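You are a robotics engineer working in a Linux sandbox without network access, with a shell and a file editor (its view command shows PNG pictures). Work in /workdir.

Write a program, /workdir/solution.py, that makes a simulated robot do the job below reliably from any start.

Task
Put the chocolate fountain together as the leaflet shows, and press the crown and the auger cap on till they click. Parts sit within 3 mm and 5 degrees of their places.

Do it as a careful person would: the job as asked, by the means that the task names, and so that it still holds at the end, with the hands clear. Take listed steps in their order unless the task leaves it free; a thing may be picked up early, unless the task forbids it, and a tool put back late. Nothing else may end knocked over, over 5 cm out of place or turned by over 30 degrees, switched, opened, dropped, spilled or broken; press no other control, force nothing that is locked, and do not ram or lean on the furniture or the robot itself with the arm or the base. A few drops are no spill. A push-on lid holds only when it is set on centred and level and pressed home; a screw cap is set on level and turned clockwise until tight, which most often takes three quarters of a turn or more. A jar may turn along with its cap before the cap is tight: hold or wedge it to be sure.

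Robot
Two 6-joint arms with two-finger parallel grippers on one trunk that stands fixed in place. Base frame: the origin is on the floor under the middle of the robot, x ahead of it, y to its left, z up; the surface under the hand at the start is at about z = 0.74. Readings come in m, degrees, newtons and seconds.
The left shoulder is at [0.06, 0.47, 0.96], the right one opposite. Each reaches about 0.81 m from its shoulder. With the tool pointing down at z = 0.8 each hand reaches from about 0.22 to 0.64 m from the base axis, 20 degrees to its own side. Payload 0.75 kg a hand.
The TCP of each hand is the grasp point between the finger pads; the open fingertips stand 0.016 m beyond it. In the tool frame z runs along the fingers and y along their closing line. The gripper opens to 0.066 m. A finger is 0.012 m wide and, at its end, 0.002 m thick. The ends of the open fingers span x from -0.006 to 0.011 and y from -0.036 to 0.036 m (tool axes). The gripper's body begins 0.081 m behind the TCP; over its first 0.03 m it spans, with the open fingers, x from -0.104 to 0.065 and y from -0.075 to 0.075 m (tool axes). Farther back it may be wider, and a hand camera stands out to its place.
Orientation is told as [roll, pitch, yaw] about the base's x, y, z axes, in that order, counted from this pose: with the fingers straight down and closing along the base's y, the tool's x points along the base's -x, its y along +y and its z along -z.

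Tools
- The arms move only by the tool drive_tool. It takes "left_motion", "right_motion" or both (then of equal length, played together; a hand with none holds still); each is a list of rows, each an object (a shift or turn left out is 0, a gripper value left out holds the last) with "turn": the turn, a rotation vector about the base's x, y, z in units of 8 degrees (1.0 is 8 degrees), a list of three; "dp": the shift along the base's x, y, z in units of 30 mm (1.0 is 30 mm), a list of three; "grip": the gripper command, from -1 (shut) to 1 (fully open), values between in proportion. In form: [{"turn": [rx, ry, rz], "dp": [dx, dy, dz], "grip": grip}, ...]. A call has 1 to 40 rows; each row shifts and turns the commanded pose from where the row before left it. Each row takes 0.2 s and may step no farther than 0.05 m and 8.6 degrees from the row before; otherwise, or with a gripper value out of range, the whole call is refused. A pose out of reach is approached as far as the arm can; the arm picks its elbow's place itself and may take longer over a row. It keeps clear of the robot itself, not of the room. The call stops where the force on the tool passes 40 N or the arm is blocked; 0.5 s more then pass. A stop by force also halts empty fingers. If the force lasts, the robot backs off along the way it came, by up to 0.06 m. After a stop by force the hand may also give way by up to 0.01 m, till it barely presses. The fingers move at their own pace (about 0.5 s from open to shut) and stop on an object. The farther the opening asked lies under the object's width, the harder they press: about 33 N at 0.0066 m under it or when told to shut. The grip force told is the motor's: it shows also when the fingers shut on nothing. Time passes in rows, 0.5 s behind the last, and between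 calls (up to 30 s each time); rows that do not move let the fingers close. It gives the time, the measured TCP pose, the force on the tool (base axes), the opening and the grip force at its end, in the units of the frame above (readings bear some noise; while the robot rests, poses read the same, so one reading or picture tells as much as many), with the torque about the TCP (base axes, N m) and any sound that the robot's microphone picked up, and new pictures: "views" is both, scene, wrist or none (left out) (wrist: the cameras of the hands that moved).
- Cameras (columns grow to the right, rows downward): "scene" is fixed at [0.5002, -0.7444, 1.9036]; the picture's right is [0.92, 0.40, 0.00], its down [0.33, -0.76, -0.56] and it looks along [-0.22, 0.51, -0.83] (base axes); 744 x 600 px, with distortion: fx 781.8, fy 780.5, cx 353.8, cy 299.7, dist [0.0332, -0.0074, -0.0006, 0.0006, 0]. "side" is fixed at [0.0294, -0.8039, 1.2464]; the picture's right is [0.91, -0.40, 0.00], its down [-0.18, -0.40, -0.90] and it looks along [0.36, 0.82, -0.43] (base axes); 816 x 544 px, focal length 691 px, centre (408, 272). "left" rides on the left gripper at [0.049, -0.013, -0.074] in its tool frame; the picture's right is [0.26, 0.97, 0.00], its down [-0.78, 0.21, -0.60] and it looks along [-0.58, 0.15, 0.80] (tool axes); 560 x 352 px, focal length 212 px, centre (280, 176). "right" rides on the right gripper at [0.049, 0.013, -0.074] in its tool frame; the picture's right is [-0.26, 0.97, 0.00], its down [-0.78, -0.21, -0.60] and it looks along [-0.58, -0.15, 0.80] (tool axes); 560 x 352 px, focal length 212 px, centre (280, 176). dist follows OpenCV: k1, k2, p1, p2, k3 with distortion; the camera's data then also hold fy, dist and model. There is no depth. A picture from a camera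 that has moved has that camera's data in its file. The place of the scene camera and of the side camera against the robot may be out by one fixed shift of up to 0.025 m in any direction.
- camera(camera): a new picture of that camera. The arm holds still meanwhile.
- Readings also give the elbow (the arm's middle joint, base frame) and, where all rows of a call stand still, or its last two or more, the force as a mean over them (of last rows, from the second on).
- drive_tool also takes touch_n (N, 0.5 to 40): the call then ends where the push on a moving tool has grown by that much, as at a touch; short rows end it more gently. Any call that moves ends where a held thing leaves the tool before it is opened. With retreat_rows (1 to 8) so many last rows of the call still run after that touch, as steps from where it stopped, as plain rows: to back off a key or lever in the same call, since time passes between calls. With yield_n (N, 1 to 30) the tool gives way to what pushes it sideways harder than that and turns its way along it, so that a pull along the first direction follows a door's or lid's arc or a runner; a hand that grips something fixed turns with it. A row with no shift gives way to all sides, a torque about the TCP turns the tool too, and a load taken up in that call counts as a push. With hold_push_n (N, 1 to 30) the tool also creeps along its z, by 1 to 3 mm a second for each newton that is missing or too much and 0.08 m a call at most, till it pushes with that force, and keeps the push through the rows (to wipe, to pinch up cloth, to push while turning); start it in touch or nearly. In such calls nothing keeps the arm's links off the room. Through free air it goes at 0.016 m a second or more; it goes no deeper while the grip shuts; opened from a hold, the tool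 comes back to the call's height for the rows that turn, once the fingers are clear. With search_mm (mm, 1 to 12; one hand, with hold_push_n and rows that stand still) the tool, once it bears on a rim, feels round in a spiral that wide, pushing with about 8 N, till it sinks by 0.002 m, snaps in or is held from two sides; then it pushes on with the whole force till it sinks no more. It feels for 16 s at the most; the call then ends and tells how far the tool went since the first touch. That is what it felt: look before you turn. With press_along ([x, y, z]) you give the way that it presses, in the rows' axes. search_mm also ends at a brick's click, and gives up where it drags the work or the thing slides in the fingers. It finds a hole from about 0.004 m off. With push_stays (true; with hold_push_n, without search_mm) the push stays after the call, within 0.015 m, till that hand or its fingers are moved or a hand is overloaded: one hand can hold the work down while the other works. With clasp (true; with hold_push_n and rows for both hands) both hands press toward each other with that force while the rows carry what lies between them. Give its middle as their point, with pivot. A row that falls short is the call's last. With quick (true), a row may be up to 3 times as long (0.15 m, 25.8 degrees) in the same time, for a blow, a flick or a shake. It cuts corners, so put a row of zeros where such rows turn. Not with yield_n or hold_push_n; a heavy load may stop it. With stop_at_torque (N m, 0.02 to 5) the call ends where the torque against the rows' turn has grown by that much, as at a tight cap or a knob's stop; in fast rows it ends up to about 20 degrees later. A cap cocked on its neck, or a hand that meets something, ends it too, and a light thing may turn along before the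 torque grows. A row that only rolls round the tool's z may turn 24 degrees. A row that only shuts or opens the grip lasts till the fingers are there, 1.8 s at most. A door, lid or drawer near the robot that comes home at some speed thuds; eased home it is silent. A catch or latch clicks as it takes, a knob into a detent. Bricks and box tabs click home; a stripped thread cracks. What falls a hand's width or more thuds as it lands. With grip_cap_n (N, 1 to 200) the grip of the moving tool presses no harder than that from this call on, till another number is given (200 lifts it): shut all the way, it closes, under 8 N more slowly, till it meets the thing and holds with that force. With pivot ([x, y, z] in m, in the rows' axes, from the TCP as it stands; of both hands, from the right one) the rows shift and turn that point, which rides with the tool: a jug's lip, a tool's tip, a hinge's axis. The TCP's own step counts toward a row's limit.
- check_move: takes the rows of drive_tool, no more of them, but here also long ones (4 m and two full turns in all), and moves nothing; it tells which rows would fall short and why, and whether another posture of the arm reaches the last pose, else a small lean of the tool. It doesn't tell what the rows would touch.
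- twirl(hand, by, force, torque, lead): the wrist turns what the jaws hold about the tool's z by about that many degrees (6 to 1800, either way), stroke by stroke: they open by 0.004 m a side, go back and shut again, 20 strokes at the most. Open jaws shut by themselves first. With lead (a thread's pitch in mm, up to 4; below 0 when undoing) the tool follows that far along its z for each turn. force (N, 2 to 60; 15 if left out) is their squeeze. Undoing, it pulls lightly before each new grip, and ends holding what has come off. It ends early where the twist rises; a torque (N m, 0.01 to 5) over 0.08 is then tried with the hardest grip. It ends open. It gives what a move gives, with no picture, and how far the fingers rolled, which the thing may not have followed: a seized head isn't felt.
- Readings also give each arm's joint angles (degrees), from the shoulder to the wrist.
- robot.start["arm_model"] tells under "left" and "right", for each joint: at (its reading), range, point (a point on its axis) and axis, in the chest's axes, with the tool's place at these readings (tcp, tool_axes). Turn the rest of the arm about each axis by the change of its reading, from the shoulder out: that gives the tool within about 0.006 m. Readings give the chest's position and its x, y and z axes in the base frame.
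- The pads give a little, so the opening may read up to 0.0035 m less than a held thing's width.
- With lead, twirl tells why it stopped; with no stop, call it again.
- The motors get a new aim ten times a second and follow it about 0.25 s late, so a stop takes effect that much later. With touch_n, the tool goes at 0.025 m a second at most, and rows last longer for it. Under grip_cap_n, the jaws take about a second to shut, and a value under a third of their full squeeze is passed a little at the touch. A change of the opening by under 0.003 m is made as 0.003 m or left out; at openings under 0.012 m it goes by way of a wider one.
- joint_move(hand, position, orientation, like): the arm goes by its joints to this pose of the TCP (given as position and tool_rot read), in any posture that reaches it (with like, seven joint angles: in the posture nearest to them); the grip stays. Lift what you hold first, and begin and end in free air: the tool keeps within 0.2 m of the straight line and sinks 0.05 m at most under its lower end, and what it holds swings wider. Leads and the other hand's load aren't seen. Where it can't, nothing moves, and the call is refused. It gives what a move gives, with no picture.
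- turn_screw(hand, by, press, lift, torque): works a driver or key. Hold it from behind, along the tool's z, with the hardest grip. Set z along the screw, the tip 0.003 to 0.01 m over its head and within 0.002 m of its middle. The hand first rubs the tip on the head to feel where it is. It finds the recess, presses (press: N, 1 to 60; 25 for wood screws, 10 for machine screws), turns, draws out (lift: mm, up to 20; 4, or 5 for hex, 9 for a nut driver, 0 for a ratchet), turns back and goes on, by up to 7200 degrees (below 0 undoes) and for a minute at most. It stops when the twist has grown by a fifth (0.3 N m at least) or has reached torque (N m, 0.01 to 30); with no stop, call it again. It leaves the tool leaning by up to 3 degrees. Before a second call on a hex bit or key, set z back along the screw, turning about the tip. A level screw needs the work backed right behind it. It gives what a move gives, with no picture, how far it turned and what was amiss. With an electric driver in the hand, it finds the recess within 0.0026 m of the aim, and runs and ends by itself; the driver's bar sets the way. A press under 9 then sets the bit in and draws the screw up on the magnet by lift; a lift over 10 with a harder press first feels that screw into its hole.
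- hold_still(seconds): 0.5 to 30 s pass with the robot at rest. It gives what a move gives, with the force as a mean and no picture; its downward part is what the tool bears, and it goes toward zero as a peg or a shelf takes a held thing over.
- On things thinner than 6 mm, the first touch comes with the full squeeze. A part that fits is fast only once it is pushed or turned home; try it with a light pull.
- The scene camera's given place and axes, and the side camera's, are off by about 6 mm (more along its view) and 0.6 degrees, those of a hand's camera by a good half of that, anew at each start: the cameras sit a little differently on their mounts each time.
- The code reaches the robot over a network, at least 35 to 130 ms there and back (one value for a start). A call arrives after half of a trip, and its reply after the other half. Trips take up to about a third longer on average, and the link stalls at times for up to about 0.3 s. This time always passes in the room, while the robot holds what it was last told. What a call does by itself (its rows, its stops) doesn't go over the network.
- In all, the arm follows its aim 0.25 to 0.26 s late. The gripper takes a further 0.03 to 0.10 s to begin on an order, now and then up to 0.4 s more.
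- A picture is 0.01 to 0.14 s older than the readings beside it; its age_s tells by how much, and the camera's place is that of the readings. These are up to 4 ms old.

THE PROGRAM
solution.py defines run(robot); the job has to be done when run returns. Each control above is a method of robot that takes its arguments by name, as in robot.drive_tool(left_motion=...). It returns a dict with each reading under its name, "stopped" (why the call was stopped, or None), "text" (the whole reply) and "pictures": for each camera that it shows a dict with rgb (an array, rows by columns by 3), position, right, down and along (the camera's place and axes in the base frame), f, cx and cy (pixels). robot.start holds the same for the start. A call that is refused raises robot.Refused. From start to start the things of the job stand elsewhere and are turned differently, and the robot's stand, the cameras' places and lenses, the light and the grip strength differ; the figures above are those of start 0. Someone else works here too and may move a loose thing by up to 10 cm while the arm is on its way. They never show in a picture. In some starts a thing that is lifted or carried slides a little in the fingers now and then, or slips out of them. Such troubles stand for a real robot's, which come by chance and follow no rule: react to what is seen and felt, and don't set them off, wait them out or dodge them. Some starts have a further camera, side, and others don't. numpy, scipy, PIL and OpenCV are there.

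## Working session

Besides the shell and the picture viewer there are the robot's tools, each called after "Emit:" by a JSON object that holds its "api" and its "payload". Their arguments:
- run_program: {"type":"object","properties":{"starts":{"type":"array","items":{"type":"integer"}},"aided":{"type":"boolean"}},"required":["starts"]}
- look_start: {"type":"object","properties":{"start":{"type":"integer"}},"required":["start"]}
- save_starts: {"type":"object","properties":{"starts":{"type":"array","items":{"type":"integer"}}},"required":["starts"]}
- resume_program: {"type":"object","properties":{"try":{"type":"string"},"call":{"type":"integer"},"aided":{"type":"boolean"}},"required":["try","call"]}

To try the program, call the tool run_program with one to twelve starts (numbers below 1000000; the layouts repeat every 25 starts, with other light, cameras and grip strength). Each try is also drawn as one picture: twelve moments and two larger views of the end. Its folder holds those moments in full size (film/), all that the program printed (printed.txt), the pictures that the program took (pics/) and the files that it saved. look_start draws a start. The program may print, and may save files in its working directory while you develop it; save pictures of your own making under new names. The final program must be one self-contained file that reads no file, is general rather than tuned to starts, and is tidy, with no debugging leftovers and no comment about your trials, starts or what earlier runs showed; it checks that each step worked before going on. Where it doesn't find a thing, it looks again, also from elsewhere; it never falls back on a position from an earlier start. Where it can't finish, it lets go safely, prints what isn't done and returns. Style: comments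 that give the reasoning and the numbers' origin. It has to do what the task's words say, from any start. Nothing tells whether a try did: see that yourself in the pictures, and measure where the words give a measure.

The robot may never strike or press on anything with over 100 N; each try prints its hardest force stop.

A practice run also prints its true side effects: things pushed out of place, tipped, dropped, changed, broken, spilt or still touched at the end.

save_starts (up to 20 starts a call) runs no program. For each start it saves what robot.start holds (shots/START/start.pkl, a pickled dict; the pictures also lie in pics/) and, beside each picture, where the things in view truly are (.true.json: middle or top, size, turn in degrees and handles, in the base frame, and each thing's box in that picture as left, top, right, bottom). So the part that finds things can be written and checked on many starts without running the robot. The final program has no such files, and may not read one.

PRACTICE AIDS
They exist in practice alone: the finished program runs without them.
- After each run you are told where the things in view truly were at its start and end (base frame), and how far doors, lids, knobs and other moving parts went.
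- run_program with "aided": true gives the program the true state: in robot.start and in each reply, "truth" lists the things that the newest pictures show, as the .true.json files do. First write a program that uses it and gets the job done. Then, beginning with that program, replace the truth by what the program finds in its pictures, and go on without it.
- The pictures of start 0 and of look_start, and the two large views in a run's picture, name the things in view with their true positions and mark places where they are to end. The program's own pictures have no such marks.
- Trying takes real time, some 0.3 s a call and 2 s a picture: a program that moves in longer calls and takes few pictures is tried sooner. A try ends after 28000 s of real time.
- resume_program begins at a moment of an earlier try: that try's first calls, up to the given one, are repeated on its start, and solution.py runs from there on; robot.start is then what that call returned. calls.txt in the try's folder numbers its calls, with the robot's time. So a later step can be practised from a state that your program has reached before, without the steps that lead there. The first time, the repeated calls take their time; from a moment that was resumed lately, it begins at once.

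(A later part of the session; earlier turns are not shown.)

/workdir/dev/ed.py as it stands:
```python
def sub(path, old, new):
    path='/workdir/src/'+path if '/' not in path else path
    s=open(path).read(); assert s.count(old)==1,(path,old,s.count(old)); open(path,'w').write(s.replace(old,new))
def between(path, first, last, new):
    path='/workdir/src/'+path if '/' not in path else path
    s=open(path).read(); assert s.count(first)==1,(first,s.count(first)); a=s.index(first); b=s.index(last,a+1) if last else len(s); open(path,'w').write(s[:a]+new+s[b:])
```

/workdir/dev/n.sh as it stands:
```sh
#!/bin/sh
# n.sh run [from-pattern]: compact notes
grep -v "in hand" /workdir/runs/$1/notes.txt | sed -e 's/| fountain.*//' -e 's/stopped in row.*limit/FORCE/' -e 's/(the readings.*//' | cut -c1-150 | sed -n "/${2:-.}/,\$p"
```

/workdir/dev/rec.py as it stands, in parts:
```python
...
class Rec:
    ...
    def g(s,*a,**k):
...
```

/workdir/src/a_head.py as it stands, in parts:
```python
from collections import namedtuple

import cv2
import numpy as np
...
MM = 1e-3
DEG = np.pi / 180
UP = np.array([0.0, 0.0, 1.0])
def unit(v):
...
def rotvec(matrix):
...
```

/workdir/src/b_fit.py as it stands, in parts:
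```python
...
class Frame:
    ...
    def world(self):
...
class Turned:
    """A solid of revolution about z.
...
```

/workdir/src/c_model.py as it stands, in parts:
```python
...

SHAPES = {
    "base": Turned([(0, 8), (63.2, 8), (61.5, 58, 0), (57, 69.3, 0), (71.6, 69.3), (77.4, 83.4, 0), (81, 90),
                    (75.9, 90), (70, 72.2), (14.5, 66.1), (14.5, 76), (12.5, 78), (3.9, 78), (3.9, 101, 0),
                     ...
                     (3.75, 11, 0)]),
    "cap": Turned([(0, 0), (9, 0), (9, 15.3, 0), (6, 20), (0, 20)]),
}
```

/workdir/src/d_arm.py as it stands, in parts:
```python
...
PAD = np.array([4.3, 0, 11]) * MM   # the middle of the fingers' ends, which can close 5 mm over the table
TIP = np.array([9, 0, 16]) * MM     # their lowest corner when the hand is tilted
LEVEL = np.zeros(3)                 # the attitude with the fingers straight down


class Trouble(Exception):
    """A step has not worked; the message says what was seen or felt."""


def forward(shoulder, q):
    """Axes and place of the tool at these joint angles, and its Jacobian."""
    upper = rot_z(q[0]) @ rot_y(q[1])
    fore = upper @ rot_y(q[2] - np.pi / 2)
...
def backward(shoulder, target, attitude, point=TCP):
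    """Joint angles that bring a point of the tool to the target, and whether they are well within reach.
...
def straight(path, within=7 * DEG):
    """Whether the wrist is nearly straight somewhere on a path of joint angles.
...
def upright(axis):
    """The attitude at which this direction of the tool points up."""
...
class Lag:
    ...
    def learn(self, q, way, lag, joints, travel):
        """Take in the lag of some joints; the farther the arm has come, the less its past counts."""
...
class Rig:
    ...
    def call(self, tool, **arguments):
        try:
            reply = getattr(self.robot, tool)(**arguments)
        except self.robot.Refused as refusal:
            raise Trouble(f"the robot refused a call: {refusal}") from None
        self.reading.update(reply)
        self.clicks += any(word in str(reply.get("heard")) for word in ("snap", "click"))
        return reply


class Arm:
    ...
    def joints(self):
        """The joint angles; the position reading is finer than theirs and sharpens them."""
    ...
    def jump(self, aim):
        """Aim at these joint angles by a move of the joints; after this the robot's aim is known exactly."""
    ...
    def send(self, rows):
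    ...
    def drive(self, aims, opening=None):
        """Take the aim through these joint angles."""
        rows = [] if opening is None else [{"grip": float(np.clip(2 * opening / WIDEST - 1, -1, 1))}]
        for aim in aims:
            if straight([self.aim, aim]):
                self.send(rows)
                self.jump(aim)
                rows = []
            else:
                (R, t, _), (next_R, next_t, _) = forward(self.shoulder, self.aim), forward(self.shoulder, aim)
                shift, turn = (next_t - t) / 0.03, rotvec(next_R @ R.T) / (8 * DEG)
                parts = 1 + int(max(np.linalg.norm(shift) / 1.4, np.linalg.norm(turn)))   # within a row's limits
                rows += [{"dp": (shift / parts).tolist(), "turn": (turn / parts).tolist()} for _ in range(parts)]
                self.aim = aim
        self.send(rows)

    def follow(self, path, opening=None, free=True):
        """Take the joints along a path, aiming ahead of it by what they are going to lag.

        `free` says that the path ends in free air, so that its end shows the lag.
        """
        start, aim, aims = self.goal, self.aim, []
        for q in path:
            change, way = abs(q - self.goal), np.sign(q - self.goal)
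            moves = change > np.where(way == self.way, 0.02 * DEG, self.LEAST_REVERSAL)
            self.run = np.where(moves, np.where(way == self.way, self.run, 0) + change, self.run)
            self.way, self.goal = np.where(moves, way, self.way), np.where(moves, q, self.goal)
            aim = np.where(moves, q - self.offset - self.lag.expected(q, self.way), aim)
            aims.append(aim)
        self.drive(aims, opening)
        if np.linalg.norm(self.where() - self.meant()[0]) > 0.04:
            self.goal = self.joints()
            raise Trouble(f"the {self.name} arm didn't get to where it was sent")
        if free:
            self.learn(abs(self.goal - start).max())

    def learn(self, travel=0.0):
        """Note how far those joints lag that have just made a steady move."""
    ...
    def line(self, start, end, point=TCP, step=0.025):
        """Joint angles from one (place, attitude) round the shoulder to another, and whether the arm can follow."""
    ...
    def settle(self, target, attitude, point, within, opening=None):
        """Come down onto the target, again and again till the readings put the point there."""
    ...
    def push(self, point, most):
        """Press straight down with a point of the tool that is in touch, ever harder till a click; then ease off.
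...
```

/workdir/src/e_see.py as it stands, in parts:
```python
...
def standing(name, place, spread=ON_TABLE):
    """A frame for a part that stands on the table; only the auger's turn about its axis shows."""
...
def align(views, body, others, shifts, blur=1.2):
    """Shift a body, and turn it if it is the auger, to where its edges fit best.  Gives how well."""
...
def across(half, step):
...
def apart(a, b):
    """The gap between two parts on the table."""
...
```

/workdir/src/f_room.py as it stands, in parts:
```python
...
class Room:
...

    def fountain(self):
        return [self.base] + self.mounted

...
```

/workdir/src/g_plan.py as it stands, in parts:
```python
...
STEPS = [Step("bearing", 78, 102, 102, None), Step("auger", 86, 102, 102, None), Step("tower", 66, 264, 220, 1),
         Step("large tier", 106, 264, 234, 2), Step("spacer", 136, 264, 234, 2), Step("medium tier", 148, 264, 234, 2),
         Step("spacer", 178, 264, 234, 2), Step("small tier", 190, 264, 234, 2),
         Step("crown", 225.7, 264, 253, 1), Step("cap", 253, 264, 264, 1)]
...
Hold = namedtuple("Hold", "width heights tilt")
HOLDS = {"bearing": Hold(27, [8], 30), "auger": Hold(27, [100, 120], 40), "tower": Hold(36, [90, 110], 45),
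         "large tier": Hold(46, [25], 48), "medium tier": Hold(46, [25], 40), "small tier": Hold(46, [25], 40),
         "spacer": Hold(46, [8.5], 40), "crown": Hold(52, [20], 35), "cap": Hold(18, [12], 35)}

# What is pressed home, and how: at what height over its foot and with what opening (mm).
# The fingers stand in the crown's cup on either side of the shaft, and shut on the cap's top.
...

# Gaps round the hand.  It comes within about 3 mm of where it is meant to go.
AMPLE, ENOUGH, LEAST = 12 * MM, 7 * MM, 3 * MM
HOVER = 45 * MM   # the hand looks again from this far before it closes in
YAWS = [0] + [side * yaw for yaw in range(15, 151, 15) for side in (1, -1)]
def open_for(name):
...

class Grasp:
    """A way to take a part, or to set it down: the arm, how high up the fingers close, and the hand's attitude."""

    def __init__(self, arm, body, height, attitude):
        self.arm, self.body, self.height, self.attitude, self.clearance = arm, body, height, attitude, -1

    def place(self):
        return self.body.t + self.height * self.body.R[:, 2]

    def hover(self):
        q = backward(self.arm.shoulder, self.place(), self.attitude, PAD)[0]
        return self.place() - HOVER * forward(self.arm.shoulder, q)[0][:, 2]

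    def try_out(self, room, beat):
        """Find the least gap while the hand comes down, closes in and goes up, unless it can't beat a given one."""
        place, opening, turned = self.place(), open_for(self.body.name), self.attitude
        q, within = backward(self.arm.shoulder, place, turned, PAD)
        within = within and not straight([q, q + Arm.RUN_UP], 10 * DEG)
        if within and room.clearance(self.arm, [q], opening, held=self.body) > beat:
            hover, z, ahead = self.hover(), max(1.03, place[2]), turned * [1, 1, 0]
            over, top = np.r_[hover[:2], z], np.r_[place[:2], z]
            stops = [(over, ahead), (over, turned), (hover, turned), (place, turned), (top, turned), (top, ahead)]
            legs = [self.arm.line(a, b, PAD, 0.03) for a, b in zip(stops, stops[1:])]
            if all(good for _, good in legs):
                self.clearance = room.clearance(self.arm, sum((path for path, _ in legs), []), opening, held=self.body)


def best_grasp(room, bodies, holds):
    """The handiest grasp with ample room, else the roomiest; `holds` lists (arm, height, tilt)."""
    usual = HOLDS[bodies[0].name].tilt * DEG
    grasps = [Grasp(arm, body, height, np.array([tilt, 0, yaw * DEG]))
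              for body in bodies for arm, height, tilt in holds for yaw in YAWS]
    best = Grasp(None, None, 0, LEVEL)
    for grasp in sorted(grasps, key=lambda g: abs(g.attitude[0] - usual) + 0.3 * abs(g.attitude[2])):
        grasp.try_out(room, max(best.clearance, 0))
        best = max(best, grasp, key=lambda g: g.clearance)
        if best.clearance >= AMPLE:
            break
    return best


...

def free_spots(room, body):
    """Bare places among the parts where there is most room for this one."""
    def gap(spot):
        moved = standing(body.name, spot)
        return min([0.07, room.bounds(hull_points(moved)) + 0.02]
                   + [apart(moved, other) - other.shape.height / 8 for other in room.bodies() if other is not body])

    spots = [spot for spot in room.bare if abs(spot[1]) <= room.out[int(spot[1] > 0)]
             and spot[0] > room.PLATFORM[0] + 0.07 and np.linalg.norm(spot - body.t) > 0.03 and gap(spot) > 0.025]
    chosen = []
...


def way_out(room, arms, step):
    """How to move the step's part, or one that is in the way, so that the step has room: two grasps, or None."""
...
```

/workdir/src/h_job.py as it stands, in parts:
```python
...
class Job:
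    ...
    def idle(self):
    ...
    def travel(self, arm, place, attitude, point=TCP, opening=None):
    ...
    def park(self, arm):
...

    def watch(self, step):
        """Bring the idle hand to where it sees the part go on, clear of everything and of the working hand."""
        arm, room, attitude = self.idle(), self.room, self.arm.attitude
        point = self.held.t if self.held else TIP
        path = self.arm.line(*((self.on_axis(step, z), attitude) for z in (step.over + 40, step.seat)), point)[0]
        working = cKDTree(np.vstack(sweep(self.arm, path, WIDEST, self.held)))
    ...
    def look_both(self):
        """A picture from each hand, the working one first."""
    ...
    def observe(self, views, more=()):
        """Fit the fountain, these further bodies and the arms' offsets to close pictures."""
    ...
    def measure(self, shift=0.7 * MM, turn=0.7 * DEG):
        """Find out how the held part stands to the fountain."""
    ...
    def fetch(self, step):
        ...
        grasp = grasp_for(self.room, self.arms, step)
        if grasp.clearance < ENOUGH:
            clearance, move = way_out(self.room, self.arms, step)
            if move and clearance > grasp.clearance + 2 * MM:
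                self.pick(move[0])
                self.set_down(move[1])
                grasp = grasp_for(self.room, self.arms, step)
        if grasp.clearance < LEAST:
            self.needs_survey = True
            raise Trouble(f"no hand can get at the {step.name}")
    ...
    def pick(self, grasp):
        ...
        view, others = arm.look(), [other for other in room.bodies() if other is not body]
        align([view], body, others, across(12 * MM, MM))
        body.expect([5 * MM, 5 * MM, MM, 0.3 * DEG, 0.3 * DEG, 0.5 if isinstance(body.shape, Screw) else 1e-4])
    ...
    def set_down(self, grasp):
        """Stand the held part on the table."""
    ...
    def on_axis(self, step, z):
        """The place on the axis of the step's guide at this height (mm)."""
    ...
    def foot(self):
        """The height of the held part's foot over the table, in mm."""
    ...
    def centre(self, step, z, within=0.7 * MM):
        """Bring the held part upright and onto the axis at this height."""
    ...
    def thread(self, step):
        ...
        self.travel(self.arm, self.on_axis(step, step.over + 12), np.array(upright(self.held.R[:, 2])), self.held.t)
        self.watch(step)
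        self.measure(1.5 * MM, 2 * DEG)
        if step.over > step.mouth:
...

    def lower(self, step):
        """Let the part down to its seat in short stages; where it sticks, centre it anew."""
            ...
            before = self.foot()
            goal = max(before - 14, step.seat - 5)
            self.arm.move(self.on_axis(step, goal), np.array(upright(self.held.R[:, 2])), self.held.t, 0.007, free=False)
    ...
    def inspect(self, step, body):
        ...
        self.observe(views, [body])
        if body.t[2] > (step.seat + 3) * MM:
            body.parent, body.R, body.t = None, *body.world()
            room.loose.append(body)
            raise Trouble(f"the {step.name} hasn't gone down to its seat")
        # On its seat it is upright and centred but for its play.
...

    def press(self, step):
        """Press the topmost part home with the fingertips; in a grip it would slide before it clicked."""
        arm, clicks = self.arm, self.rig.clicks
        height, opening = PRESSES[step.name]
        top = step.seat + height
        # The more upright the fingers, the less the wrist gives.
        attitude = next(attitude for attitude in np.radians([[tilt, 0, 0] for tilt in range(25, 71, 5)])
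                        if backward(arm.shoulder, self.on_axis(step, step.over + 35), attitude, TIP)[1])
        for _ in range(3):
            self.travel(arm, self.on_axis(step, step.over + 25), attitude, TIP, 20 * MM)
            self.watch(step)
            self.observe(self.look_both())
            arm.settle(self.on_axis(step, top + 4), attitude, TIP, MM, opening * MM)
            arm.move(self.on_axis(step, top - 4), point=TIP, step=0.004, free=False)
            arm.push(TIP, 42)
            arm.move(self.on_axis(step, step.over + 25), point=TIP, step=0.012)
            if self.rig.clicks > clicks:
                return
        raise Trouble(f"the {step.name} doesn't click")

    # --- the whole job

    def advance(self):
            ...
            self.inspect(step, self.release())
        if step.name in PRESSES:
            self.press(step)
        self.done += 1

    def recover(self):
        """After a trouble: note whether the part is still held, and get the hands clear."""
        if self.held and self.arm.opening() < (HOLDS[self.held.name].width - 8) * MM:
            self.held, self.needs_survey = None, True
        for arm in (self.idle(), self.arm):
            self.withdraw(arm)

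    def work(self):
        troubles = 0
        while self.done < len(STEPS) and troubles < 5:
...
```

```bash
cd /workdir && cat > /tmp/a.py <<'E'
import pickle,numpy as np,sys
L=pickle.load(open(f'runs/018_start1/log.pkl','rb'))
for i,(n,k,r) in enumerate(L):
    if i>450 and n in('drive_tool','joint_move'):
        h=k.get('hand') or ('left' if 'left_motion' in k else 'right')
        print(i,n,h,len(k.get(h+'_motion',[])),r['time_s'],r[h+'_joint angles'],r[h+'_position'],r[h+'_force'],r['stopped'] and 'STOP')
E
python /tmp/a.py | cut -c1-200 | tail -28;  tail -12 runs/018_start1/calls.txt | cut -c1-250
```

```text
557 drive_tool right 6 823.5 [11.1, 0.4, 0.0, 157.4, 34.8, -9.2, -23.6] [0.3318, -0.4351, 0.8088] [-5.2, -1.9, 1.1] None
558 drive_tool right 8 825.7 [12.9, 10.9, 0.0, 157.7, 19.6, -19.4, -6.8] [0.3311, -0.4303, 0.7771] [-2.7, -0.7, 3.7] None
559 drive_tool right 6 827.6 [13.8, 11.6, 0.0, 157.8, 20.6, -20.2, -7.2] [0.33, -0.4286, 0.7745] [-3.6, -1.0, 4.1] None
560 drive_tool right 6 829.4 [14.4, 12.3, 0.0, 157.7, 21.0, -20.7, -7.8] [0.3294, -0.4271, 0.7725] [-3.9, 0.1, 4.1] None
561 drive_tool right 6 831.3 [15.7, 12.5, 0.0, 158.0, 24.0, -21.4, -9.9] [0.3267, -0.4257, 0.7717] [-3.4, -1.2, 4.3] None
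562 drive_tool right 6 833.2 [16.3, 13.2, 0.0, 158.3, 24.0, -22.6, -9.4] [0.3257, -0.4247, 0.7697] [-3.9, -1.6, 4.6] None
565 drive_tool right 6 835.5 [17.5, 13.2, 0.0, 158.4, 25.4, -22.6, -10.1] [0.3235, -0.4213, 0.7692] [-2.9, -1.4, 4.4] None
566 drive_tool right 6 837.4 [17.7, 14.0, 0.0, 158.6, 25.2, -23.7, -9.9] [0.3225, -0.4219, 0.7675] [-3.3, 0.0, 4.8] None
567 drive_tool right 6 839.2 [18.8, 14.8, 0.0, 158.5, 26.3, -24.8, -10.4] [0.3224, -0.4195, 0.7653] [-3.8, -1.9, 4.5] None
568 drive_tool right 6 841.1 [19.7, 14.9, 0.0, 158.7, 26.9, -25.1, -10.9] [0.3209, -0.4173, 0.765] [-8.1, -2.4, 14.8] None
569 drive_tool right 6 842.9 [20.6, 15.2, 0.0, 159.0, 28.0, -25.8, -11.0] [0.3189, -0.4164, 0.7644] [-13.0, -6.8, 24.3] None
570 drive_tool right 3 843.9 [20.6, 15.2, 0.0, 158.9, 28.2, -25.6, -12.0] [0.3194, -0.416, 0.7646] [-5.1, -1.8, 8.2] STOP
571 drive_tool left 4 845.4 [51.6, 9.4, 0.0, 97.9, 2.5, 25.6, 0.0] [0.3926, 0.0438, 1.0209] [-0.9, 1.7, -1.5] None
572 drive_tool left 3 846.6 [51.5, 4.0, 0.0, 100.1, 2.7, 28.0, 0.0] [0.3798, 0.0606, 1.0487] [6.0, -7.2, 0.4] None
573 drive_tool left 1 847.5 [51.6, 3.7, 0.0, 99.0, 2.0, 29.9, 0.6] [0.3797, 0.0614, 1.0548] [1.0, -0.6, -5.1] None
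574 joint_move left 0 848.7 [51.6, 7.3, 0.0, 86.9, 2.8, 49.6, -0.3] [0.3736, 0.0621, 1.0677] [-5.6, 5.3, -3.2] None
575 drive_tool right 24 854.3 [21.0, -37.3, 0.0, 126.0, 161.8, -56.9, -155.5] [0.3384, -0.4193, 1.085] [-0.5, -1.0, -4.8] None
576 drive_tool left 1 855.3 [51.6, 7.4, 0.0, 86.5, 2.8, 49.9, -0.3] [0.3745, 0.062, 1.0685] [-3.5, 3.7, -2.6] None
577 joint_move left 0 856.3 [51.6, 7.6, 0.0, 83.7, 2.8, 53.9, -0.2] [0.3727, 0.0636, 1.0791] [-4.8, 7.3, -3.6] None
578 drive_tool right 1 857.1 [21.0, -37.3, 0.0, 125.9, 161.8, -57.0, -155.6] [0.3387, -0.4193, 1.086] [-2.0, -0.4, -3.3] None
579 drive_tool left 1 858.1 [51.6, 7.6, 0.0, 83.6, 2.7, 54.0, -0.2] [0.3729, 0.0636, 1.0793] [-5.0, 5.0, -3.1] None
580 joint_move left 0 859.0 [51.6, 7.9, 0.0, 80.9, 2.9, 57.7, -0.6] [0.3705, 0.0648, 1.0888] [-5.9, 5.6, -3.7] None
581 drive_tool right 1 859.9 [21.0, -37.3, 0.0, 125.8, 161.8, -57.0, -155.6] [0.3387, -0.419, 1.0866] [0.1, -0.6, -3.3] None
582 drive_tool left 1 860.9 [51.6, 7.9, 0.0, 80.7, 2.9, 57.8, -0.6] [0.371, 0.0647, 1.0901] [-4.7, 6.0, -4.2] None
583 joint_move left 0 861.8 [51.5, 8.3, 0.0, 77.7, 2.9, 61.6, -0.6] [0.3693, 0.066, 1.1006] [-5.1, 6.0, -4.2] None
584 drive_tool right 1 862.7 [21.0, -37.3, 0.0, 125.7, 161.8, -57.0, -155.6] [0.339, -0.4192, 1.0874] [-0.7, 0.2, -2.8] None
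585 drive_tool left 24 868.2 [13.1, -25.6, 0.0, 112.0, 2.8, 96.8, -0.7] [0.2645, 0.4127, 1.0759] [6.2, -1.5, 3.1] None
586 drive_tool right 12 871.3 [14.6, -25.8, 0.0, 109.8, 172.2, -95.9, -170.8] [0.2815, -0.4402, 1.0897] [-3.7, -1.2, -4.7] None
575 854.3 s drive_tool
576 855.3 s drive_tool
577 856.3 s joint_move
578 857.1 s drive_tool
579 858.1 s drive_tool
580 859.0 s joint_move
581 859.9 s drive_tool
582 860.9 s drive_tool
583 861.8 s joint_move
584 862.7 s drive_tool
585 868.2 s drive_tool
586 871.3 s drive_tool
```

```bash
cd /workdir && sh dev/n.sh 019_start1 "call 208" | sed -n 1,175p | cut -c1-110
```

```text
== [call 208] t=334 large tier
  locate True 14 views 0.67/6116 base [459.0, -66.1, 739.6] [('lar', 0.73), ('sma', 0.72), ('med', 0.69), ('cr
  pick large tier left 25.0 [48.0, 0.0, 0.0] room 22.6 at [310.9, -179.6, 740.0]
  hover moved [6.2, -8.9, 0.1] 0.36/270
    settle z 25 x2 [0.1, -0.1, 1.9]
  see  [4.5, -0.6, 276.2] [0.2, 0.6] true [4.0, 0.0, 275.0] tilt 1 0.59/320 0.60/119 
    settle z 269 x2 [-1.5, 0.6, -2.2]
    settle z 239 x1 [0.0, -0.1, -0.8]
  see  [-0.7, -0.5, 236.8] [0.2, 0.1] true [-1.0, 0.0, 236.0] tilt 1 0.58/320 0.58/133 
    settle z 239 x3 [0.9, -0.1, 0.4]
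    down z 232 [0.1, -1.8, 0.6] F [2.0, -0.4, 3.4]
    down z 226 [0.2, -2.1, 5.8] F [-5.1, 6.4, 2.1]
  see  [1.3, -2.8, 232.1] [-4.2, 5.1] true [0.0, -1.0, 232.0] tilt 8 0.59/322 0.59/134 
    settle z 239 x1 [-0.7, 0.5, -1.1]
    down z 232 [-0.3, -0.5, 1.1] F [-3.0, 5.4, 2.0]
    down z 226 [0.3, -1.5, 7.5] F [-6.3, 6.7, 3.3]
  see  [0.9, -1.9, 233.4] [-4.3, 5.5] true [0.0, 0.0, 233.0] tilt 8 0.57/321 0.62/134 
    settle z 239 x1 [-0.5, 0.3, -2.1]
    down z 232 [0.1, 0.0, 2.6] F [0.9, -1.5, 3.7]
    down z 226 [-0.5, -2.5, 8.9] F [-6.3, 7.0, 2.9]
  see  [0.8, -2.3, 235.0] [-3.5, 5.6] true [0.0, -1.0, 235.0] tilt 8 0.58/321 0.57/131 
    settle z 239 x3 [0.9, 0.5, 0.1]
    down z 232 [1.4, -0.9, 2.3] F [1.8, -0.3, 2.4]
    down z 226 [-0.0, 0.3, 0.8] F [-5.7, 8.2, -1.1]
    down z 212 [-0.3, 0.3, -1.0] F [-8.4, 9.8, -2.7]
    down z 197 [0.7, 0.2, 1.6] F [0.8, -2.0, 2.3]
    down z 185 [1.2, -0.3, -0.1] F [1.0, 0.2, 3.3]
    down z 171 [1.0, -0.5, 0.6] F [0.5, -1.3, 1.7]
    down z 158 [-0.3, 0.2, 1.5] F [0.6, -0.7, 2.3]
    down z 145 [0.4, -0.7, 0.8] F [0.4, 0.0, 2.1]
    down z 132 [0.4, 0.8, 0.6] F [0.9, -1.4, 2.4]
    down z 119 [0.5, -0.1, -0.6] F [0.4, -0.8, 2.4]
    down z 104 [1.0, -0.5, 1.5] F [1.2, -0.7, 3.6]
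  released
  see  [1.1, 0.1, 104.8] [0.0, -0.3] true [1.0, 0.0, 106.0] tilt 0 0.65/194 0.49/98 
== [call 292] t=456 spacer
  pick spacer right 8.5 [35.0, 0.0, 0.0] room 15.5 at [331.8, -438.1, 740.0]
  hover moved [0.4, -0.8, -0.3] 0.68/186
    settle z 8 x2 [-0.3, 0.6, -0.7]
  see  [-1.2, 3.1, 272.2] [0.7, 0.3] true [-1.0, 3.0, 272.0] tilt 2 0.56/231 0.63/71 
    settle z 269 x2 [-0.3, -0.9, -0.7]
    settle z 239 x2 [1.3, 0.6, -0.2]
  see  [1.7, 0.6, 238.5] [-0.0, 0.1] true [2.0, 1.0, 239.0] tilt 1 0.58/213 0.59/63 
    settle z 239 x1 [0.6, -0.5, 0.1]
    down z 232 [0.3, -1.0, 0.9] F [1.6, 0.9, 4.5]
    down z 226 [0.6, -0.3, 7.0] F [-3.4, -2.1, 7.2]
  see  [0.1, -0.6, 232.8] [-4.0, -5.3] true [0.0, 0.0, 233.0] tilt 6 0.61/216 0.70/61 
    settle z 239 x2 [-1.0, 0.7, -0.9]
    down z 232 [0.2, 0.9, 2.4] F [1.0, 1.9, 4.1]
    down z 226 [1.7, -0.3, 1.8] F [0.3, 0.9, 1.3]
    down z 213 [1.8, 0.1, 1.0] F [-6.6, -7.5, -1.6]
    down z 200 [1.3, 0.7, -1.7] F [0.3, 1.0, 3.7]
    down z 185 [0.2, -0.1, 0.6] F [0.7, 0.5, 3.9]
    down z 171 [0.5, -0.6, 0.2] F [1.0, 0.6, 3.6]
    down z 157 [0.4, -0.5, 0.8] F [0.6, 1.6, 3.2]
    down z 144 [0.8, -0.2, 0.9] F [1.3, 0.2, 3.7]
    down z 131 [0.4, -0.2, 3.9] F [-0.8, -0.4, 7.7]
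  released
  see  [0.9, 0.6, 135.7] [-0.0, -0.3] true [1.0, 1.0, 136.0] tilt 0 0.78/112 0.70/62 
== [call 337] t=527 medium tier
  pick medium tier right 25.0 [40.0, 0.0, 0.0] room 43.7 at [361.9, -314.9, 740.0]
  hover moved [1.0, -0.3, -0.1] 0.73/258
    settle z 25 x2 [-0.1, -1.3, 0.7]
  see  [-4.7, 4.9, 270.3] [0.8, -0.4] true [-4.0, 5.0, 270.0] tilt 1 0.67/283 0.65/112 
    settle z 269 x1 [-0.7, -0.9, 0.0]
    settle z 239 x1 [0.9, -0.1, 0.6]
  see  [0.9, -0.2, 239.3] [0.2, -0.2] true [2.0, 0.0, 239.0] tilt 0 0.68/282 0.62/128 
    settle z 239 x1 [0.3, 0.3, -0.5]
    down z 232 [0.5, 0.0, 0.8] F [1.1, 1.1, 3.4]
    down z 226 [-1.0, -0.8, -0.4] F [0.9, 0.4, 2.8]
    down z 211 [0.1, 0.0, 2.2] F [-6.3, -5.7, -2.0]
    down z 200 [0.3, 0.3, 0.2] F [1.5, 1.2, 3.5]
    down z 186 [-0.3, -0.4, -0.5] F [1.3, 0.5, 2.5]
    down z 171 [-1.3, -0.7, -0.1] F [1.6, 1.7, 2.7]
    down z 157 [0.1, 0.2, 0.4] F [0.9, 1.1, 2.9]
    down z 144 [0.3, 0.2, 3.9] F [0.3, 0.6, 6.1]
  released
  see  [0.9, 0.0, 147.5] [0.0, 0.3] true [1.0, 0.0, 148.0] tilt 0 0.66/210 0.60/125 
== [call 374] t=584 spacer
  pick spacer left 8.5 [40.0, 0.0, 30.0] room 19.1 at [428.6, 178.7, 740.0]
  hover moved [-4.5, -0.4, -0.7] 0.71/191
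    settle z 8 x2 [1.3, 0.3, -0.0]
  see  [0.2, -2.1, 282.4] [-0.8, 0.8] true [1.0, -3.0, 283.0] tilt 0 0.59/216 0.48/70 
    settle z 269 x2 [1.1, 1.0, -2.8]
    settle z 239 x2 [0.6, 0.1, 0.5]
  see  [1.5, 0.1, 239.1] [-0.6, 0.2] true [2.0, 0.0, 239.0] tilt 0 0.60/202 0.61/62 
    settle z 239 x3 [0.0, 0.0, 1.4]
    down z 232 [-0.0, -0.9, 2.3] F [1.1, -0.9, 3.1]
    down z 226 [-0.3, -0.4, 2.4] F [-7.5, 9.2, -1.0]
    down z 214 [-0.2, -1.0, 3.6] F [-8.7, 10.0, -2.0]
    down z 204 [-0.0, -1.2, 3.3] F [1.1, -0.9, 3.2]
    down z 193 [-1.0, -0.5, 0.9] F [0.5, -1.1, 3.6]
    down z 180 [-1.1, -0.4, -0.3] F [0.7, -0.2, 2.5]
    down z 173 [-0.5, -1.5, 4.6] F [1.5, -0.4, 6.5]
  released
  see  [-0.2, -0.1, 177.6] [-0.1, 0.5] true [0.0, 0.0, 178.0] tilt 0 0.70/112 0.73/70 
== [call 406] t=641 small tier
  pick small tier left 25.0 [40.0, 0.0, 0.0] room 37.2 at [349.4, 276.0, 740.0]
  hover moved [0.7, -1.7, -0.1] 0.74/234
    settle z 25 x1 [-0.7, -0.1, -2.4]
  see  [-2.7, -2.6, 278.7] [-0.4, 0.3] true [-3.0, -3.0, 278.0] tilt 1 0.66/299 0.59/119 
    settle z 269 x2 [1.4, 0.9, 2.6]
    settle z 239 x2 [1.5, 1.0, 1.2]
  see  [1.9, 1.1, 239.4] [0.3, 0.0] true [3.0, 1.0, 239.0] tilt 1 0.67/301 0.59/110 
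    settle z 239 x1 [-0.8, 0.6, -1.0]
    down z 232 [0.2, -0.0, 1.8] F [1.5, -1.0, 2.1]
    down z 226 [-0.2, 0.3, 5.8] F [-5.5, 8.3, 2.5]
  see  [-0.1, 0.3, 231.8] [-3.5, 4.9] true [-1.0, 1.0, 232.0] tilt 7 0.63/302 0.57/111 
    settle z 239 x5 [-1.0, -0.2, 0.5]
    down z 232 [-0.2, -1.2, 1.4] F [0.5, -1.8, 3.5]
    down z 226 [1.0, -1.2, 5.9] F [-6.4, 7.9, 0.9]
  see  [0.9, -0.8, 231.4] [-4.2, 5.3] true [1.0, 0.0, 231.0] tilt 8 0.66/301 0.61/111 
    settle z 239 x1 [-0.2, 0.3, 1.2]
    down z 232 [-0.1, -0.4, 0.4] F [1.2, -1.4, 2.8]
    down z 226 [0.9, -2.1, 4.9] F [-6.3, 8.7, 0.9]
    down z 217 [1.7, -3.2, 12.1] F [-7.3, 9.6, 3.8]
  see  [4.4, -5.2, 228.7] [-7.0, 8.1] true [3.0, -4.0, 229.0] tilt 11 0.72/290 0.63/110 
    settle z 231 x5 [2.4, -2.0, -2.2]
    down z 215 [1.2, -1.1, 10.4] F [12.8, -16.1, 2.7]
  see  [-1.2, 0.7, 228.2] [6.9, -6.8] true [1.0, -2.0, 228.0] tilt 9 0.64/288 0.55/111 
    settle z 231 x5 [-0.7, 0.0, -1.4]
    down z 215 [-0.5, -1.1, 1.7] F [1.4, -0.9, 3.6]
    down z 203 [-1.2, 0.0, 1.8] F [1.7, -2.7, 1.8]
    down z 191 [-1.0, 0.4, 2.8] F [0.4, -1.9, 2.3]
    down z 185 [-0.0, -1.3, 6.1] F [1.1, -1.5, 6.3]
  released
  see  [-0.8, 0.3, 190.0] [0.2, 0.5] true [0.0, 0.0, 190.0] tilt 0 0.68/191 0.67/117 
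== [call 472] t=737 crown
  pick crown right 20.0 [40.0, 0.0, 0.0] room 35.1 at [501.1, -400.9, 740.0]
  hover moved [-0.2, -0.7, -0.3] 0.75/193
    settle z 20 x1 [-0.3, 0.9, -0.9]
  see  [-0.7, 1.5, 273.6] [0.5, 0.1] true [0.0, 1.0, 273.0] tilt 1 0.67/239 0.75/70 
    settle z 269 x1 [-0.7, -0.7, -1.5]
    settle z 258 x1 [0.1, -0.3, 0.9]
  see  [0.4, -0.4, 258.9] [-0.1, 0.2] true [0.0, -1.0, 258.0] tilt 0 0.65/237 0.75/69 
    settle z 257 x5 [-0.1, 1.0, -0.1]
    down z 246 [-0.1, 0.1, -1.0] F [0.8, 1.1, 3.5]
    down z 231 [2.2, 0.5, 3.5] F [0.7, 1.8, 7.2]
    down z 220 [5.2, 1.7, 13.5] F [2.6, 3.7, 13.7]
  see  [4.2, 1.2, 233.9] [-1.5, -1.3] true [5.0, 1.0, 234.0] tilt 2 0.64/225 0.73/69 
    settle z 237 x4 [-0.5, -0.1, 0.4]
    down z 223 [0.5, 0.7, 2.4] F [0.7, 1.2, 5.0]
  released
  see  [0.3, -0.0, 225.4] [-0.1, 0.2] true [1.0, 0.0, 225.0] tilt 0 0.67/182 0.65/115 
-- press [call 515]
  see  
    settle z 243 x1 [0.4, -0.0, -0.9]
    down z 235 [2.1, 1.3, 5.8] F [3.4, 4.8, 9.0]
    push [-0.2, -0.1, -0.3] dq [-0.0, -0.2, 0.4, 0.1, -0.4, -0.1] F [6.0, -0.0, 14.0] 0
    push [-0.5, -0.2, -0.6] dq [-0.1, -0.2, 0.4, 0.3, -0.4, -0.3] F [4.0, 1.0, 16.0] 0
    push [-1.7, -0.0, -0.5] dq [-0.1, -0.3, 0.5, 0.2, -0.2, -0.3] F [-4.0, 1.0, 14.0] 0
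    push [-1.0, -0.1, -0.7] dq [-0.0, -0.1, 0.2, -0.0, 0.1, -0.3] F [-10.0, 1.0, 16.0] 0
    push [-0.5, 0.1, -0.6] dq [0.0, 0.1, -0.2, 0.0, 0.4, -0.3] F [-7.0, 1.0, 21.0] 0
    push [0.1, 0.2, -1.0] dq [0.1, 0.2, -0.2, -0.1, 0.2, -0.2] F [-9.0, 1.0, 23.0] 0
  !! drive_tool None snap
    push [0.2, -0.0, -2.2] dq [0.0, 0.3, -0.2, -0.1, 0.2, -0.2] F [-13.0, 1.0, 27.0] 1
    push [1.3, 0.1, -1.3] dq [-0.1, 0.1, 0.2, 0.3, -0.6, -0.3] F [6.0, -0.0, 12.0] 1
== [call 529] t=823 cap
  pick cap right 12.0 [35.0, 0.0, 0.0] room 40.0 at [330.8, 114.3, 740.0]
  hover moved [2.6, 1.8, -0.2] 0.84/48
    settle z 12 x1 [1.0, 0.2, -1.9]
  see  [1.3, -1.1, 279.5] [0.3, 0.0] true [-1.0, -3.0, 280.0] tilt 1 0.82/50 0.30/17 
    settle z 269 x2 [-0.5, 1.3, -2.8]
  see  [-0.4, 1.2, 266.7] [0.1, 0.3] true [-3.0, -1.0, 267.0] tilt 1 0.80/50 0.31/18 
    settle z 268 x2 [-0.6, -0.1, 0.8]
    down z 257 [2.3, 1.3, 6.7] F [2.9, 2.9, 8.4]
  see  [1.8, 0.9, 263.3] [-0.7, -0.9] true [-1.0, -1.0, 264.0] tilt 2 0.81/50 0.37/18 
    settle z 268 x2 [-0.3, -0.1, -1.0]
    down z 257 [1.6, 1.9, 6.1] F [2.2, 2.1, 8.0]
  see  [1.7, 2.0, 263.4] [-0.6, -0.4] true [-1.0, 0.0, 264.0] tilt 1 0.81/50 0.37/18 
    settle z 268 x1 [0.7, 0.1, 0.2]
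    down z 257 [2.0, 1.0, 6.7] F [2.3, 1.6, 7.6]
  see  [1.4, 1.5, 263.6] [-0.3, -0.5] true [-1.0, -1.0, 264.0] tilt 1 0.79/50 0.37/18 
    settle z 268 x2 [-0.6, 0.2, -0.6]
    down z 257 [2.3, 1.9, 6.5] F [2.2, 2.7, 9.0]
```

```bash
cd /workdir && PYTHONPATH=dev python - <<'E'
from ed import *
# --- model
sub('c_model.py','''"cap": Turned([(0, 0), (9, 0), (9, 15.3, 0), (6, 20), (0, 20)]),''','''"cap": Turned([(0, 0.2), (8.8, 0.2), (8.8, 15.2, 0), (5.85, 19.8), (0, 19.8)]),''')
sub('c_model.py','''SHAPES = {
''','''# Black parts look about 0.2 mm smaller all round than they are.
SHAPES = {
''')
# --- arm
sub('d_arm.py','''LEVEL = np.zeros(3) ''','''FLANK = np.array([11.5, 0, 5]) * MM   # on their underside, which is level at a tilt of 80 degrees
LEVEL = np.zeros(3) ''')
sub('d_arm.py','''class Trouble(Exception):
    """A step has not worked; the message says what was seen or felt."""
''','''class Trouble(Exception):
    """A step has not worked; the message says what was seen or felt."""


class Refusal(Trouble):
    """The robot has refused a call, and nothing has moved."""
''')
sub('d_arm.py','''raise Trouble(f"the robot refused a call: {refusal}") from None''','''raise Refusal(f"the robot refused a call ({refusal})") from None''')
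between('d_arm.py','''        for aim in aims:
            if straight''','''    def follow(''','''        for aim in aims:
            if straight([self.aim, aim]):
                self.send(rows)
                rows = []
                with suppress(Refusal):   # close to the work the robot may take rows only
                    self.jump(aim)
                    continue
            (R, t, _), (next_R, next_t, _) = forward(self.shoulder, self.aim), forward(self.shoulder, aim)
            shift, turn = (next_t - t) / 0.03, rotvec(next_R @ R.T) / (8 * DEG)
            parts = 1 + int(max(np.linalg.norm(shift) / 1.4, np.linalg.norm(turn)))   # within a row's limits
            rows += [{"dp": (shift / parts).tolist(), "turn": (turn / parts).tolist()} for _ in range(parts)]
            self.aim = aim
        self.send(rows)

''')
sub('a_head.py','''from collections import namedtuple
''','''from collections import namedtuple
from contextlib import suppress
''')
sub('d_arm.py','''        if free:
            self.learn(abs(self.goal - start).max())
''','''        if free and abs(self.joints() - self.goal).max() > 7 * DEG:   # the robot has chosen another posture
            self.jump(self.aim)
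        elif free:
            self.learn(abs(self.goal - start).max())
''')
# --- planner
between('g_plan.py','''class Grasp:''','''def free_spots(''','''class Grasp:
    """A way to take a part, or to set it down: the arm, how high up the fingers close, and the hand's attitude."""

    def __init__(self, arm, body, height, attitude, awkward=0.0):
        self.arm, self.body, self.height, self.attitude, self.clearance = arm, body, height, attitude, -1
        self.joints, self.within = backward(arm.shoulder, self.place(), attitude, PAD)
        # How much another grasp is to be preferred, counted in degrees of tilt from the best one.
        self.awkward = (awkward + abs(attitude[0] / DEG - HOLDS[body.name].tilt) + 0.3 * abs(attitude[2] / DEG)
                        + 20 * straight([self.joints], 10 * DEG))

    def place(self):
        return self.body.t + self.height * self.body.R[:, 2]

    def hover(self):
        return self.place() - HOVER * forward(self.arm.shoulder, self.joints)[0][:, 2]

    def try_out(self, room, beat):
        """Find the least gap while the hand comes down, closes in and goes up, unless it can't beat a given one."""
        place, opening, turned = self.place(), open_for(self.body.name), self.attitude
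        if self.within and room.clearance(self.arm, [self.joints], opening, held=self.body) > beat:
            hover, z, ahead = self.hover(), max(1.03, place[2]), turned * [1, 1, 0]
            over, top = np.r_[hover[:2], z], np.r_[place[:2], z]
            stops = [(over, ahead), (over, turned), (hover, turned), (place, turned), (top, turned), (top, ahead)]
            legs = [self.arm.line(a, b, PAD, 0.03) for a, b in zip(stops, stops[1:])]
            if all(good for _, good in legs):
                self.clearance = room.clearance(self.arm, sum((path for path, _ in legs), []), opening, held=self.body)


def best_grasp(room, bodies, holds):
    """The handiest grasp with ample room, else the roomiest, else None.

    `holds` lists (arm, height, tilt, how awkward that is later on).
    """
    grasps = [Grasp(arm, body, height, np.array([tilt, 0, yaw * DEG]), awkward)
              for body in bodies for arm, height, tilt, awkward in holds for yaw in YAWS]
    best = None
    for grasp in sorted(grasps, key=lambda g: g.awkward):
        beat = max(gap_of(best) + MM, LEAST)
        grasp.try_out(room, beat)
        if grasp.clearance > beat:
            best = grasp
        if gap_of(best) >= AMPLE:
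            break
    return best


def gap_of(grasp):
    return grasp.clearance if grasp else 0.0


def grasp_for(room, arms, step):
    """The best grasp with which this step's part can be taken, and also lowered onto its seat and let go."""
    hold, holds = HOLDS[step.name], []
    for arm, height, tilt in product(arms, hold.heights, np.radians(range(hold.tilt - 25, hold.tilt + 26, 5))):
        top, mouth, seat = ((room.base.t + (z + height) * MM * UP, (tilt, 0, 0))
                            for z in (step.over + 18, step.mouth - 10, step.seat))
        (upper, good), (lower, also_good) = arm.line(top, mouth, PAD, 0.03), arm.line(mouth, seat, PAD, 0.03)
        if (good and also_good
                and room.clearance(arm, upper + lower, hold.width * MM, touched=room.fountain()) > ENOUGH
                and room.clearance(arm, lower[-1:], open_for(step.name), touched=room.fountain()) > ENOUGH):
            # The fine moves at the mouth suffer most from a straight wrist.
            holds.append((arm, height * MM, tilt, 30 * straight(upper[-1:], 14 * DEG) + 12 * straight(lower, 9 * DEG)))
    return best_grasp(room, [body for body in room.loose if body.name == step.name], holds)


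''')
between('g_plan.py','''def way_out(''',None,'''def way_out(room, arms, step, beat):
    """Two grasps that move the step's part, or one that is in its way, so that the step has more room; or None."""
    wanted, best = [body for body in room.loose if body.name == step.name], None
    for body in sorted(room.loose, key=lambda body: min(apart(body, other) for other in wanted))[:4]:
        hold, start = HOLDS[body.name], body.t
        own = next(later for later in STEPS[len(room.mounted):] if later.name == body.name)
        take = best_grasp(room, [body], [(arm, height * MM, tilt * DEG, 0) for arm in arms for height in hold.heights
                                         for tilt in range(0, hold.tilt + 16, 10)])
        for spot in free_spots(room, body) if gap_of(take) > beat else []:
            body.t = spot
            put = best_grasp(room, [body], [(take.arm, take.height, take.attitude[0], 0)])
            gap = min(take.clearance, gap_of(put), AMPLE)
            for later in {step, own}:
                if gap > beat:
                    gap = min(gap, gap_of(grasp_for(room, arms, later)))
            body.t = start
            if gap > beat:
                put.body = standing(body.name, spot)
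                beat, best = gap, (take, put)
            if beat >= min(AMPLE, take.clearance):
                break
        if beat >= AMPLE:
            break
    return best


''')
sub('a_head.py','''from contextlib import suppress
''','''from contextlib import suppress
from itertools import product
''')
sub('g_plan.py','''Hold(18, [12], 35)''','''Hold(18, [15], 35)''')
between('g_plan.py','''# What is pressed home''','''# Gaps round''','''# What is pressed home: at what height over its foot and with what opening (mm), with what part of the fingers,
# at what tilts.  The fingertips stand in the crown's cup on either side of the shaft.  The cap has so much play that
# it would tip under them and miss its catch, so the fingers' flat underside is laid on it.
Press = namedtuple("Press", "height opening point tilts")
PRESSES = {"crown": Press(14.1, 20, TIP, range(25, 71, 5)), "cap": Press(20, 4, FLANK, [80])}

''')
# --- job
sub('h_job.py','''        if grasp.clearance < ENOUGH:
            clearance, move = way_out(self.room, self.arms, step)
            if move and clearance > grasp.clearance + 2 * MM:
                self.pick(move[0])
                self.set_down(move[1])
                grasp = grasp_for(self.room, self.arms, step)
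        if grasp.clearance < LEAST:
''','''        if gap_of(grasp) < ENOUGH:
            move = way_out(self.room, self.arms, step, max(LEAST, gap_of(grasp) + 2 * MM))
            if move:
                self.pick(move[0])
                self.set_down(move[1])
                grasp = grasp_for(self.room, self.arms, step)
        if grasp is None:
''')
sub('h_job.py','''align([view], body, others, across(12 * MM, MM))''','''align([view], body, others, across(21 * MM, 1.4 * MM))''')
sub('h_job.py','''    def watch(self, step):
        """Bring the idle hand to where it sees the part go on, clear of everything and of the working hand."""
        arm, room, attitude = self.idle(), self.room, self.arm.attitude
        point = self.held.t if self.held else TIP
''','''    def watch(self, step, point):
        """Bring the idle hand to where it sees the part go on, clear of everything and of the working hand."""
        arm, room, attitude = self.idle(), self.room, self.arm.attitude
''')
between('h_job.py','''        self.watch(step)
        self.measure(1.5''','''    def lower(''','''        self.watch(step, self.held.t)
        self.measure(2 * MM, 2 * DEG)
        if step.over > step.mouth:
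            self.centre(step, step.over + 5, 2 * MM)
        self.centre(step, step.mouth + 5, 2 * MM)
        # Each move ends about a millimetre off, and the bores have no more play than that.  So the part
        # is dipped lightly, with some 2 N, a little to this side and that, until it slips on.
        for beyond, aside in ((0, 0), (0, 0), (1, 0), (0, 1), (0, -1), (-1, 0), (0, 0), (2, 0), (-2, 0)):
            self.measure()
            self.dip(step, beyond, 0.8 * aside)
            if self.foot() < step.mouth - 2.5:
                return
        raise Trouble(f"the {step.name} doesn't go on")

    LEAN, SHORT = 4.5, 2

    def dip(self, step, beyond, aside):
        """Try to get the part on, so many mm beyond the axis and to the left of it."""
        arm, point = self.arm, self.held.t
        level, outward = np.array(upright(self.held.R[:, 2])), unit((self.room.base.t - arm.shoulder) * [1, 1, 0])
        stops = [(0, 4, 0), (0, -7, 0)]   # mm beyond the axis, mm over the mouth, degrees of lean
        if step.guide == 2:
            # A ring has under half a millimetre of play on the tower.  Leaning, and a little short of the axis, it
            # hooks its near side over the tower's edge, which centres it as it is moved on and set upright.
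            stops = [(-self.SHORT, 5, self.LEAN), (-self.SHORT, -2, self.LEAN), (0.5, -5.5, self.LEAN), (0.5, -7, 1)]
        poses = [(self.on_axis(step, step.mouth + z) + ((beyond + more) * outward + aside * np.cross(UP, outward)) * MM,
                  level + [lean * DEG, 0, 0]) for more, z, lean in stops]
        arm.settle(*poses[0], point, 1.2 * MM if step.guide == 2 else 0.7 * MM)
        for pose in poses[1:]:
            arm.move(*pose, point, step=0.004, free=False)

''')
sub('h_job.py','''max(before - 14, step.seat - 5)''','''max(before - 12, step.seat - 5)''')
between('h_job.py','''    def press(self, step):''','''    # --- the whole job''','''    def press(self, step):
        """Press the topmost part home with the nearer arm's empty hand; in a grip it would slide before it clicked."""
        how, clicks = PRESSES[step.name], self.rig.clicks
        arm = min(self.arms, key=lambda arm: np.linalg.norm(arm.shoulder - self.room.base.t))
        if arm is not self.arm:
            self.park(self.arm)
            self.arm = arm
        top, over = step.seat + how.height, self.on_axis(step, step.over + 28)
        # The more upright the fingers, the less the wrist gives.
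        attitudes = np.radians([[tilt, 0, 0] for tilt in how.tilts])
        attitude = max(attitudes, key=lambda attitude: backward(arm.shoulder, over + 0.01 * UP, attitude, how.point)[1])
        self.travel(arm, over, attitude, how.point, how.opening * MM)
        self.watch(step, how.point)
        self.observe(self.look_both())
        arm.settle(self.on_axis(step, top + 4), attitude, how.point, MM)
        arm.move(self.on_axis(step, top - 4), point=how.point, step=0.004, free=False)
        arm.push(how.point, 42)
        arm.move(over, point=how.point, step=0.012)
        if self.rig.clicks == clicks:
            raise Trouble(f"the {step.name} doesn't click")

''')
sub('h_job.py','''        if body.t[2] > (step.seat + 3) * MM:
            body.parent, body.R, body.t = None, *body.world()
            room.loose.append(body)
''','''        if body.t[2] > (step.seat + 3.5) * MM:
            room.take_off(body)
''')
sub('f_room.py','''    def fountain(self):''','''    def take_off(self, body):
        """Count a part on the fountain as a loose one, so that it is fetched and fitted again."""
        body.parent, body.R, body.t = None, *body.world()
        self.loose.append(body)

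    def fountain(self):''')
between('h_job.py','''        if step.name in PRESSES:
            self.press(step)
''',None,'''        if step.name in PRESSES:
            clicks = self.rig.clicks
            try:
                self.press(step)
            finally:
                if self.rig.clicks > clicks:
                    self.done += 1
                elif step.name == "cap" and self.pressed:
                    self.room.take_off(self.room.mounted.pop())
        else:
            self.done += 1

''')
E
grep -n "" src/h_job.py | sed -n '368,400p'
```

```text
368:                self.fetch(step)
369:            self.thread(step)
370:            self.lower(step)
371:            self.inspect(step, self.release())
372:        if step.name in PRESSES:
373:            clicks = self.rig.clicks
374:            try:
375:                self.press(step)
376:            finally:
377:                if self.rig.clicks > clicks:
378:                    self.done += 1
379:                elif step.name == "cap" and self.pressed:
380:                    self.room.take_off(self.room.mounted.pop())
381:        else:
382:            self.done += 1
383:
```

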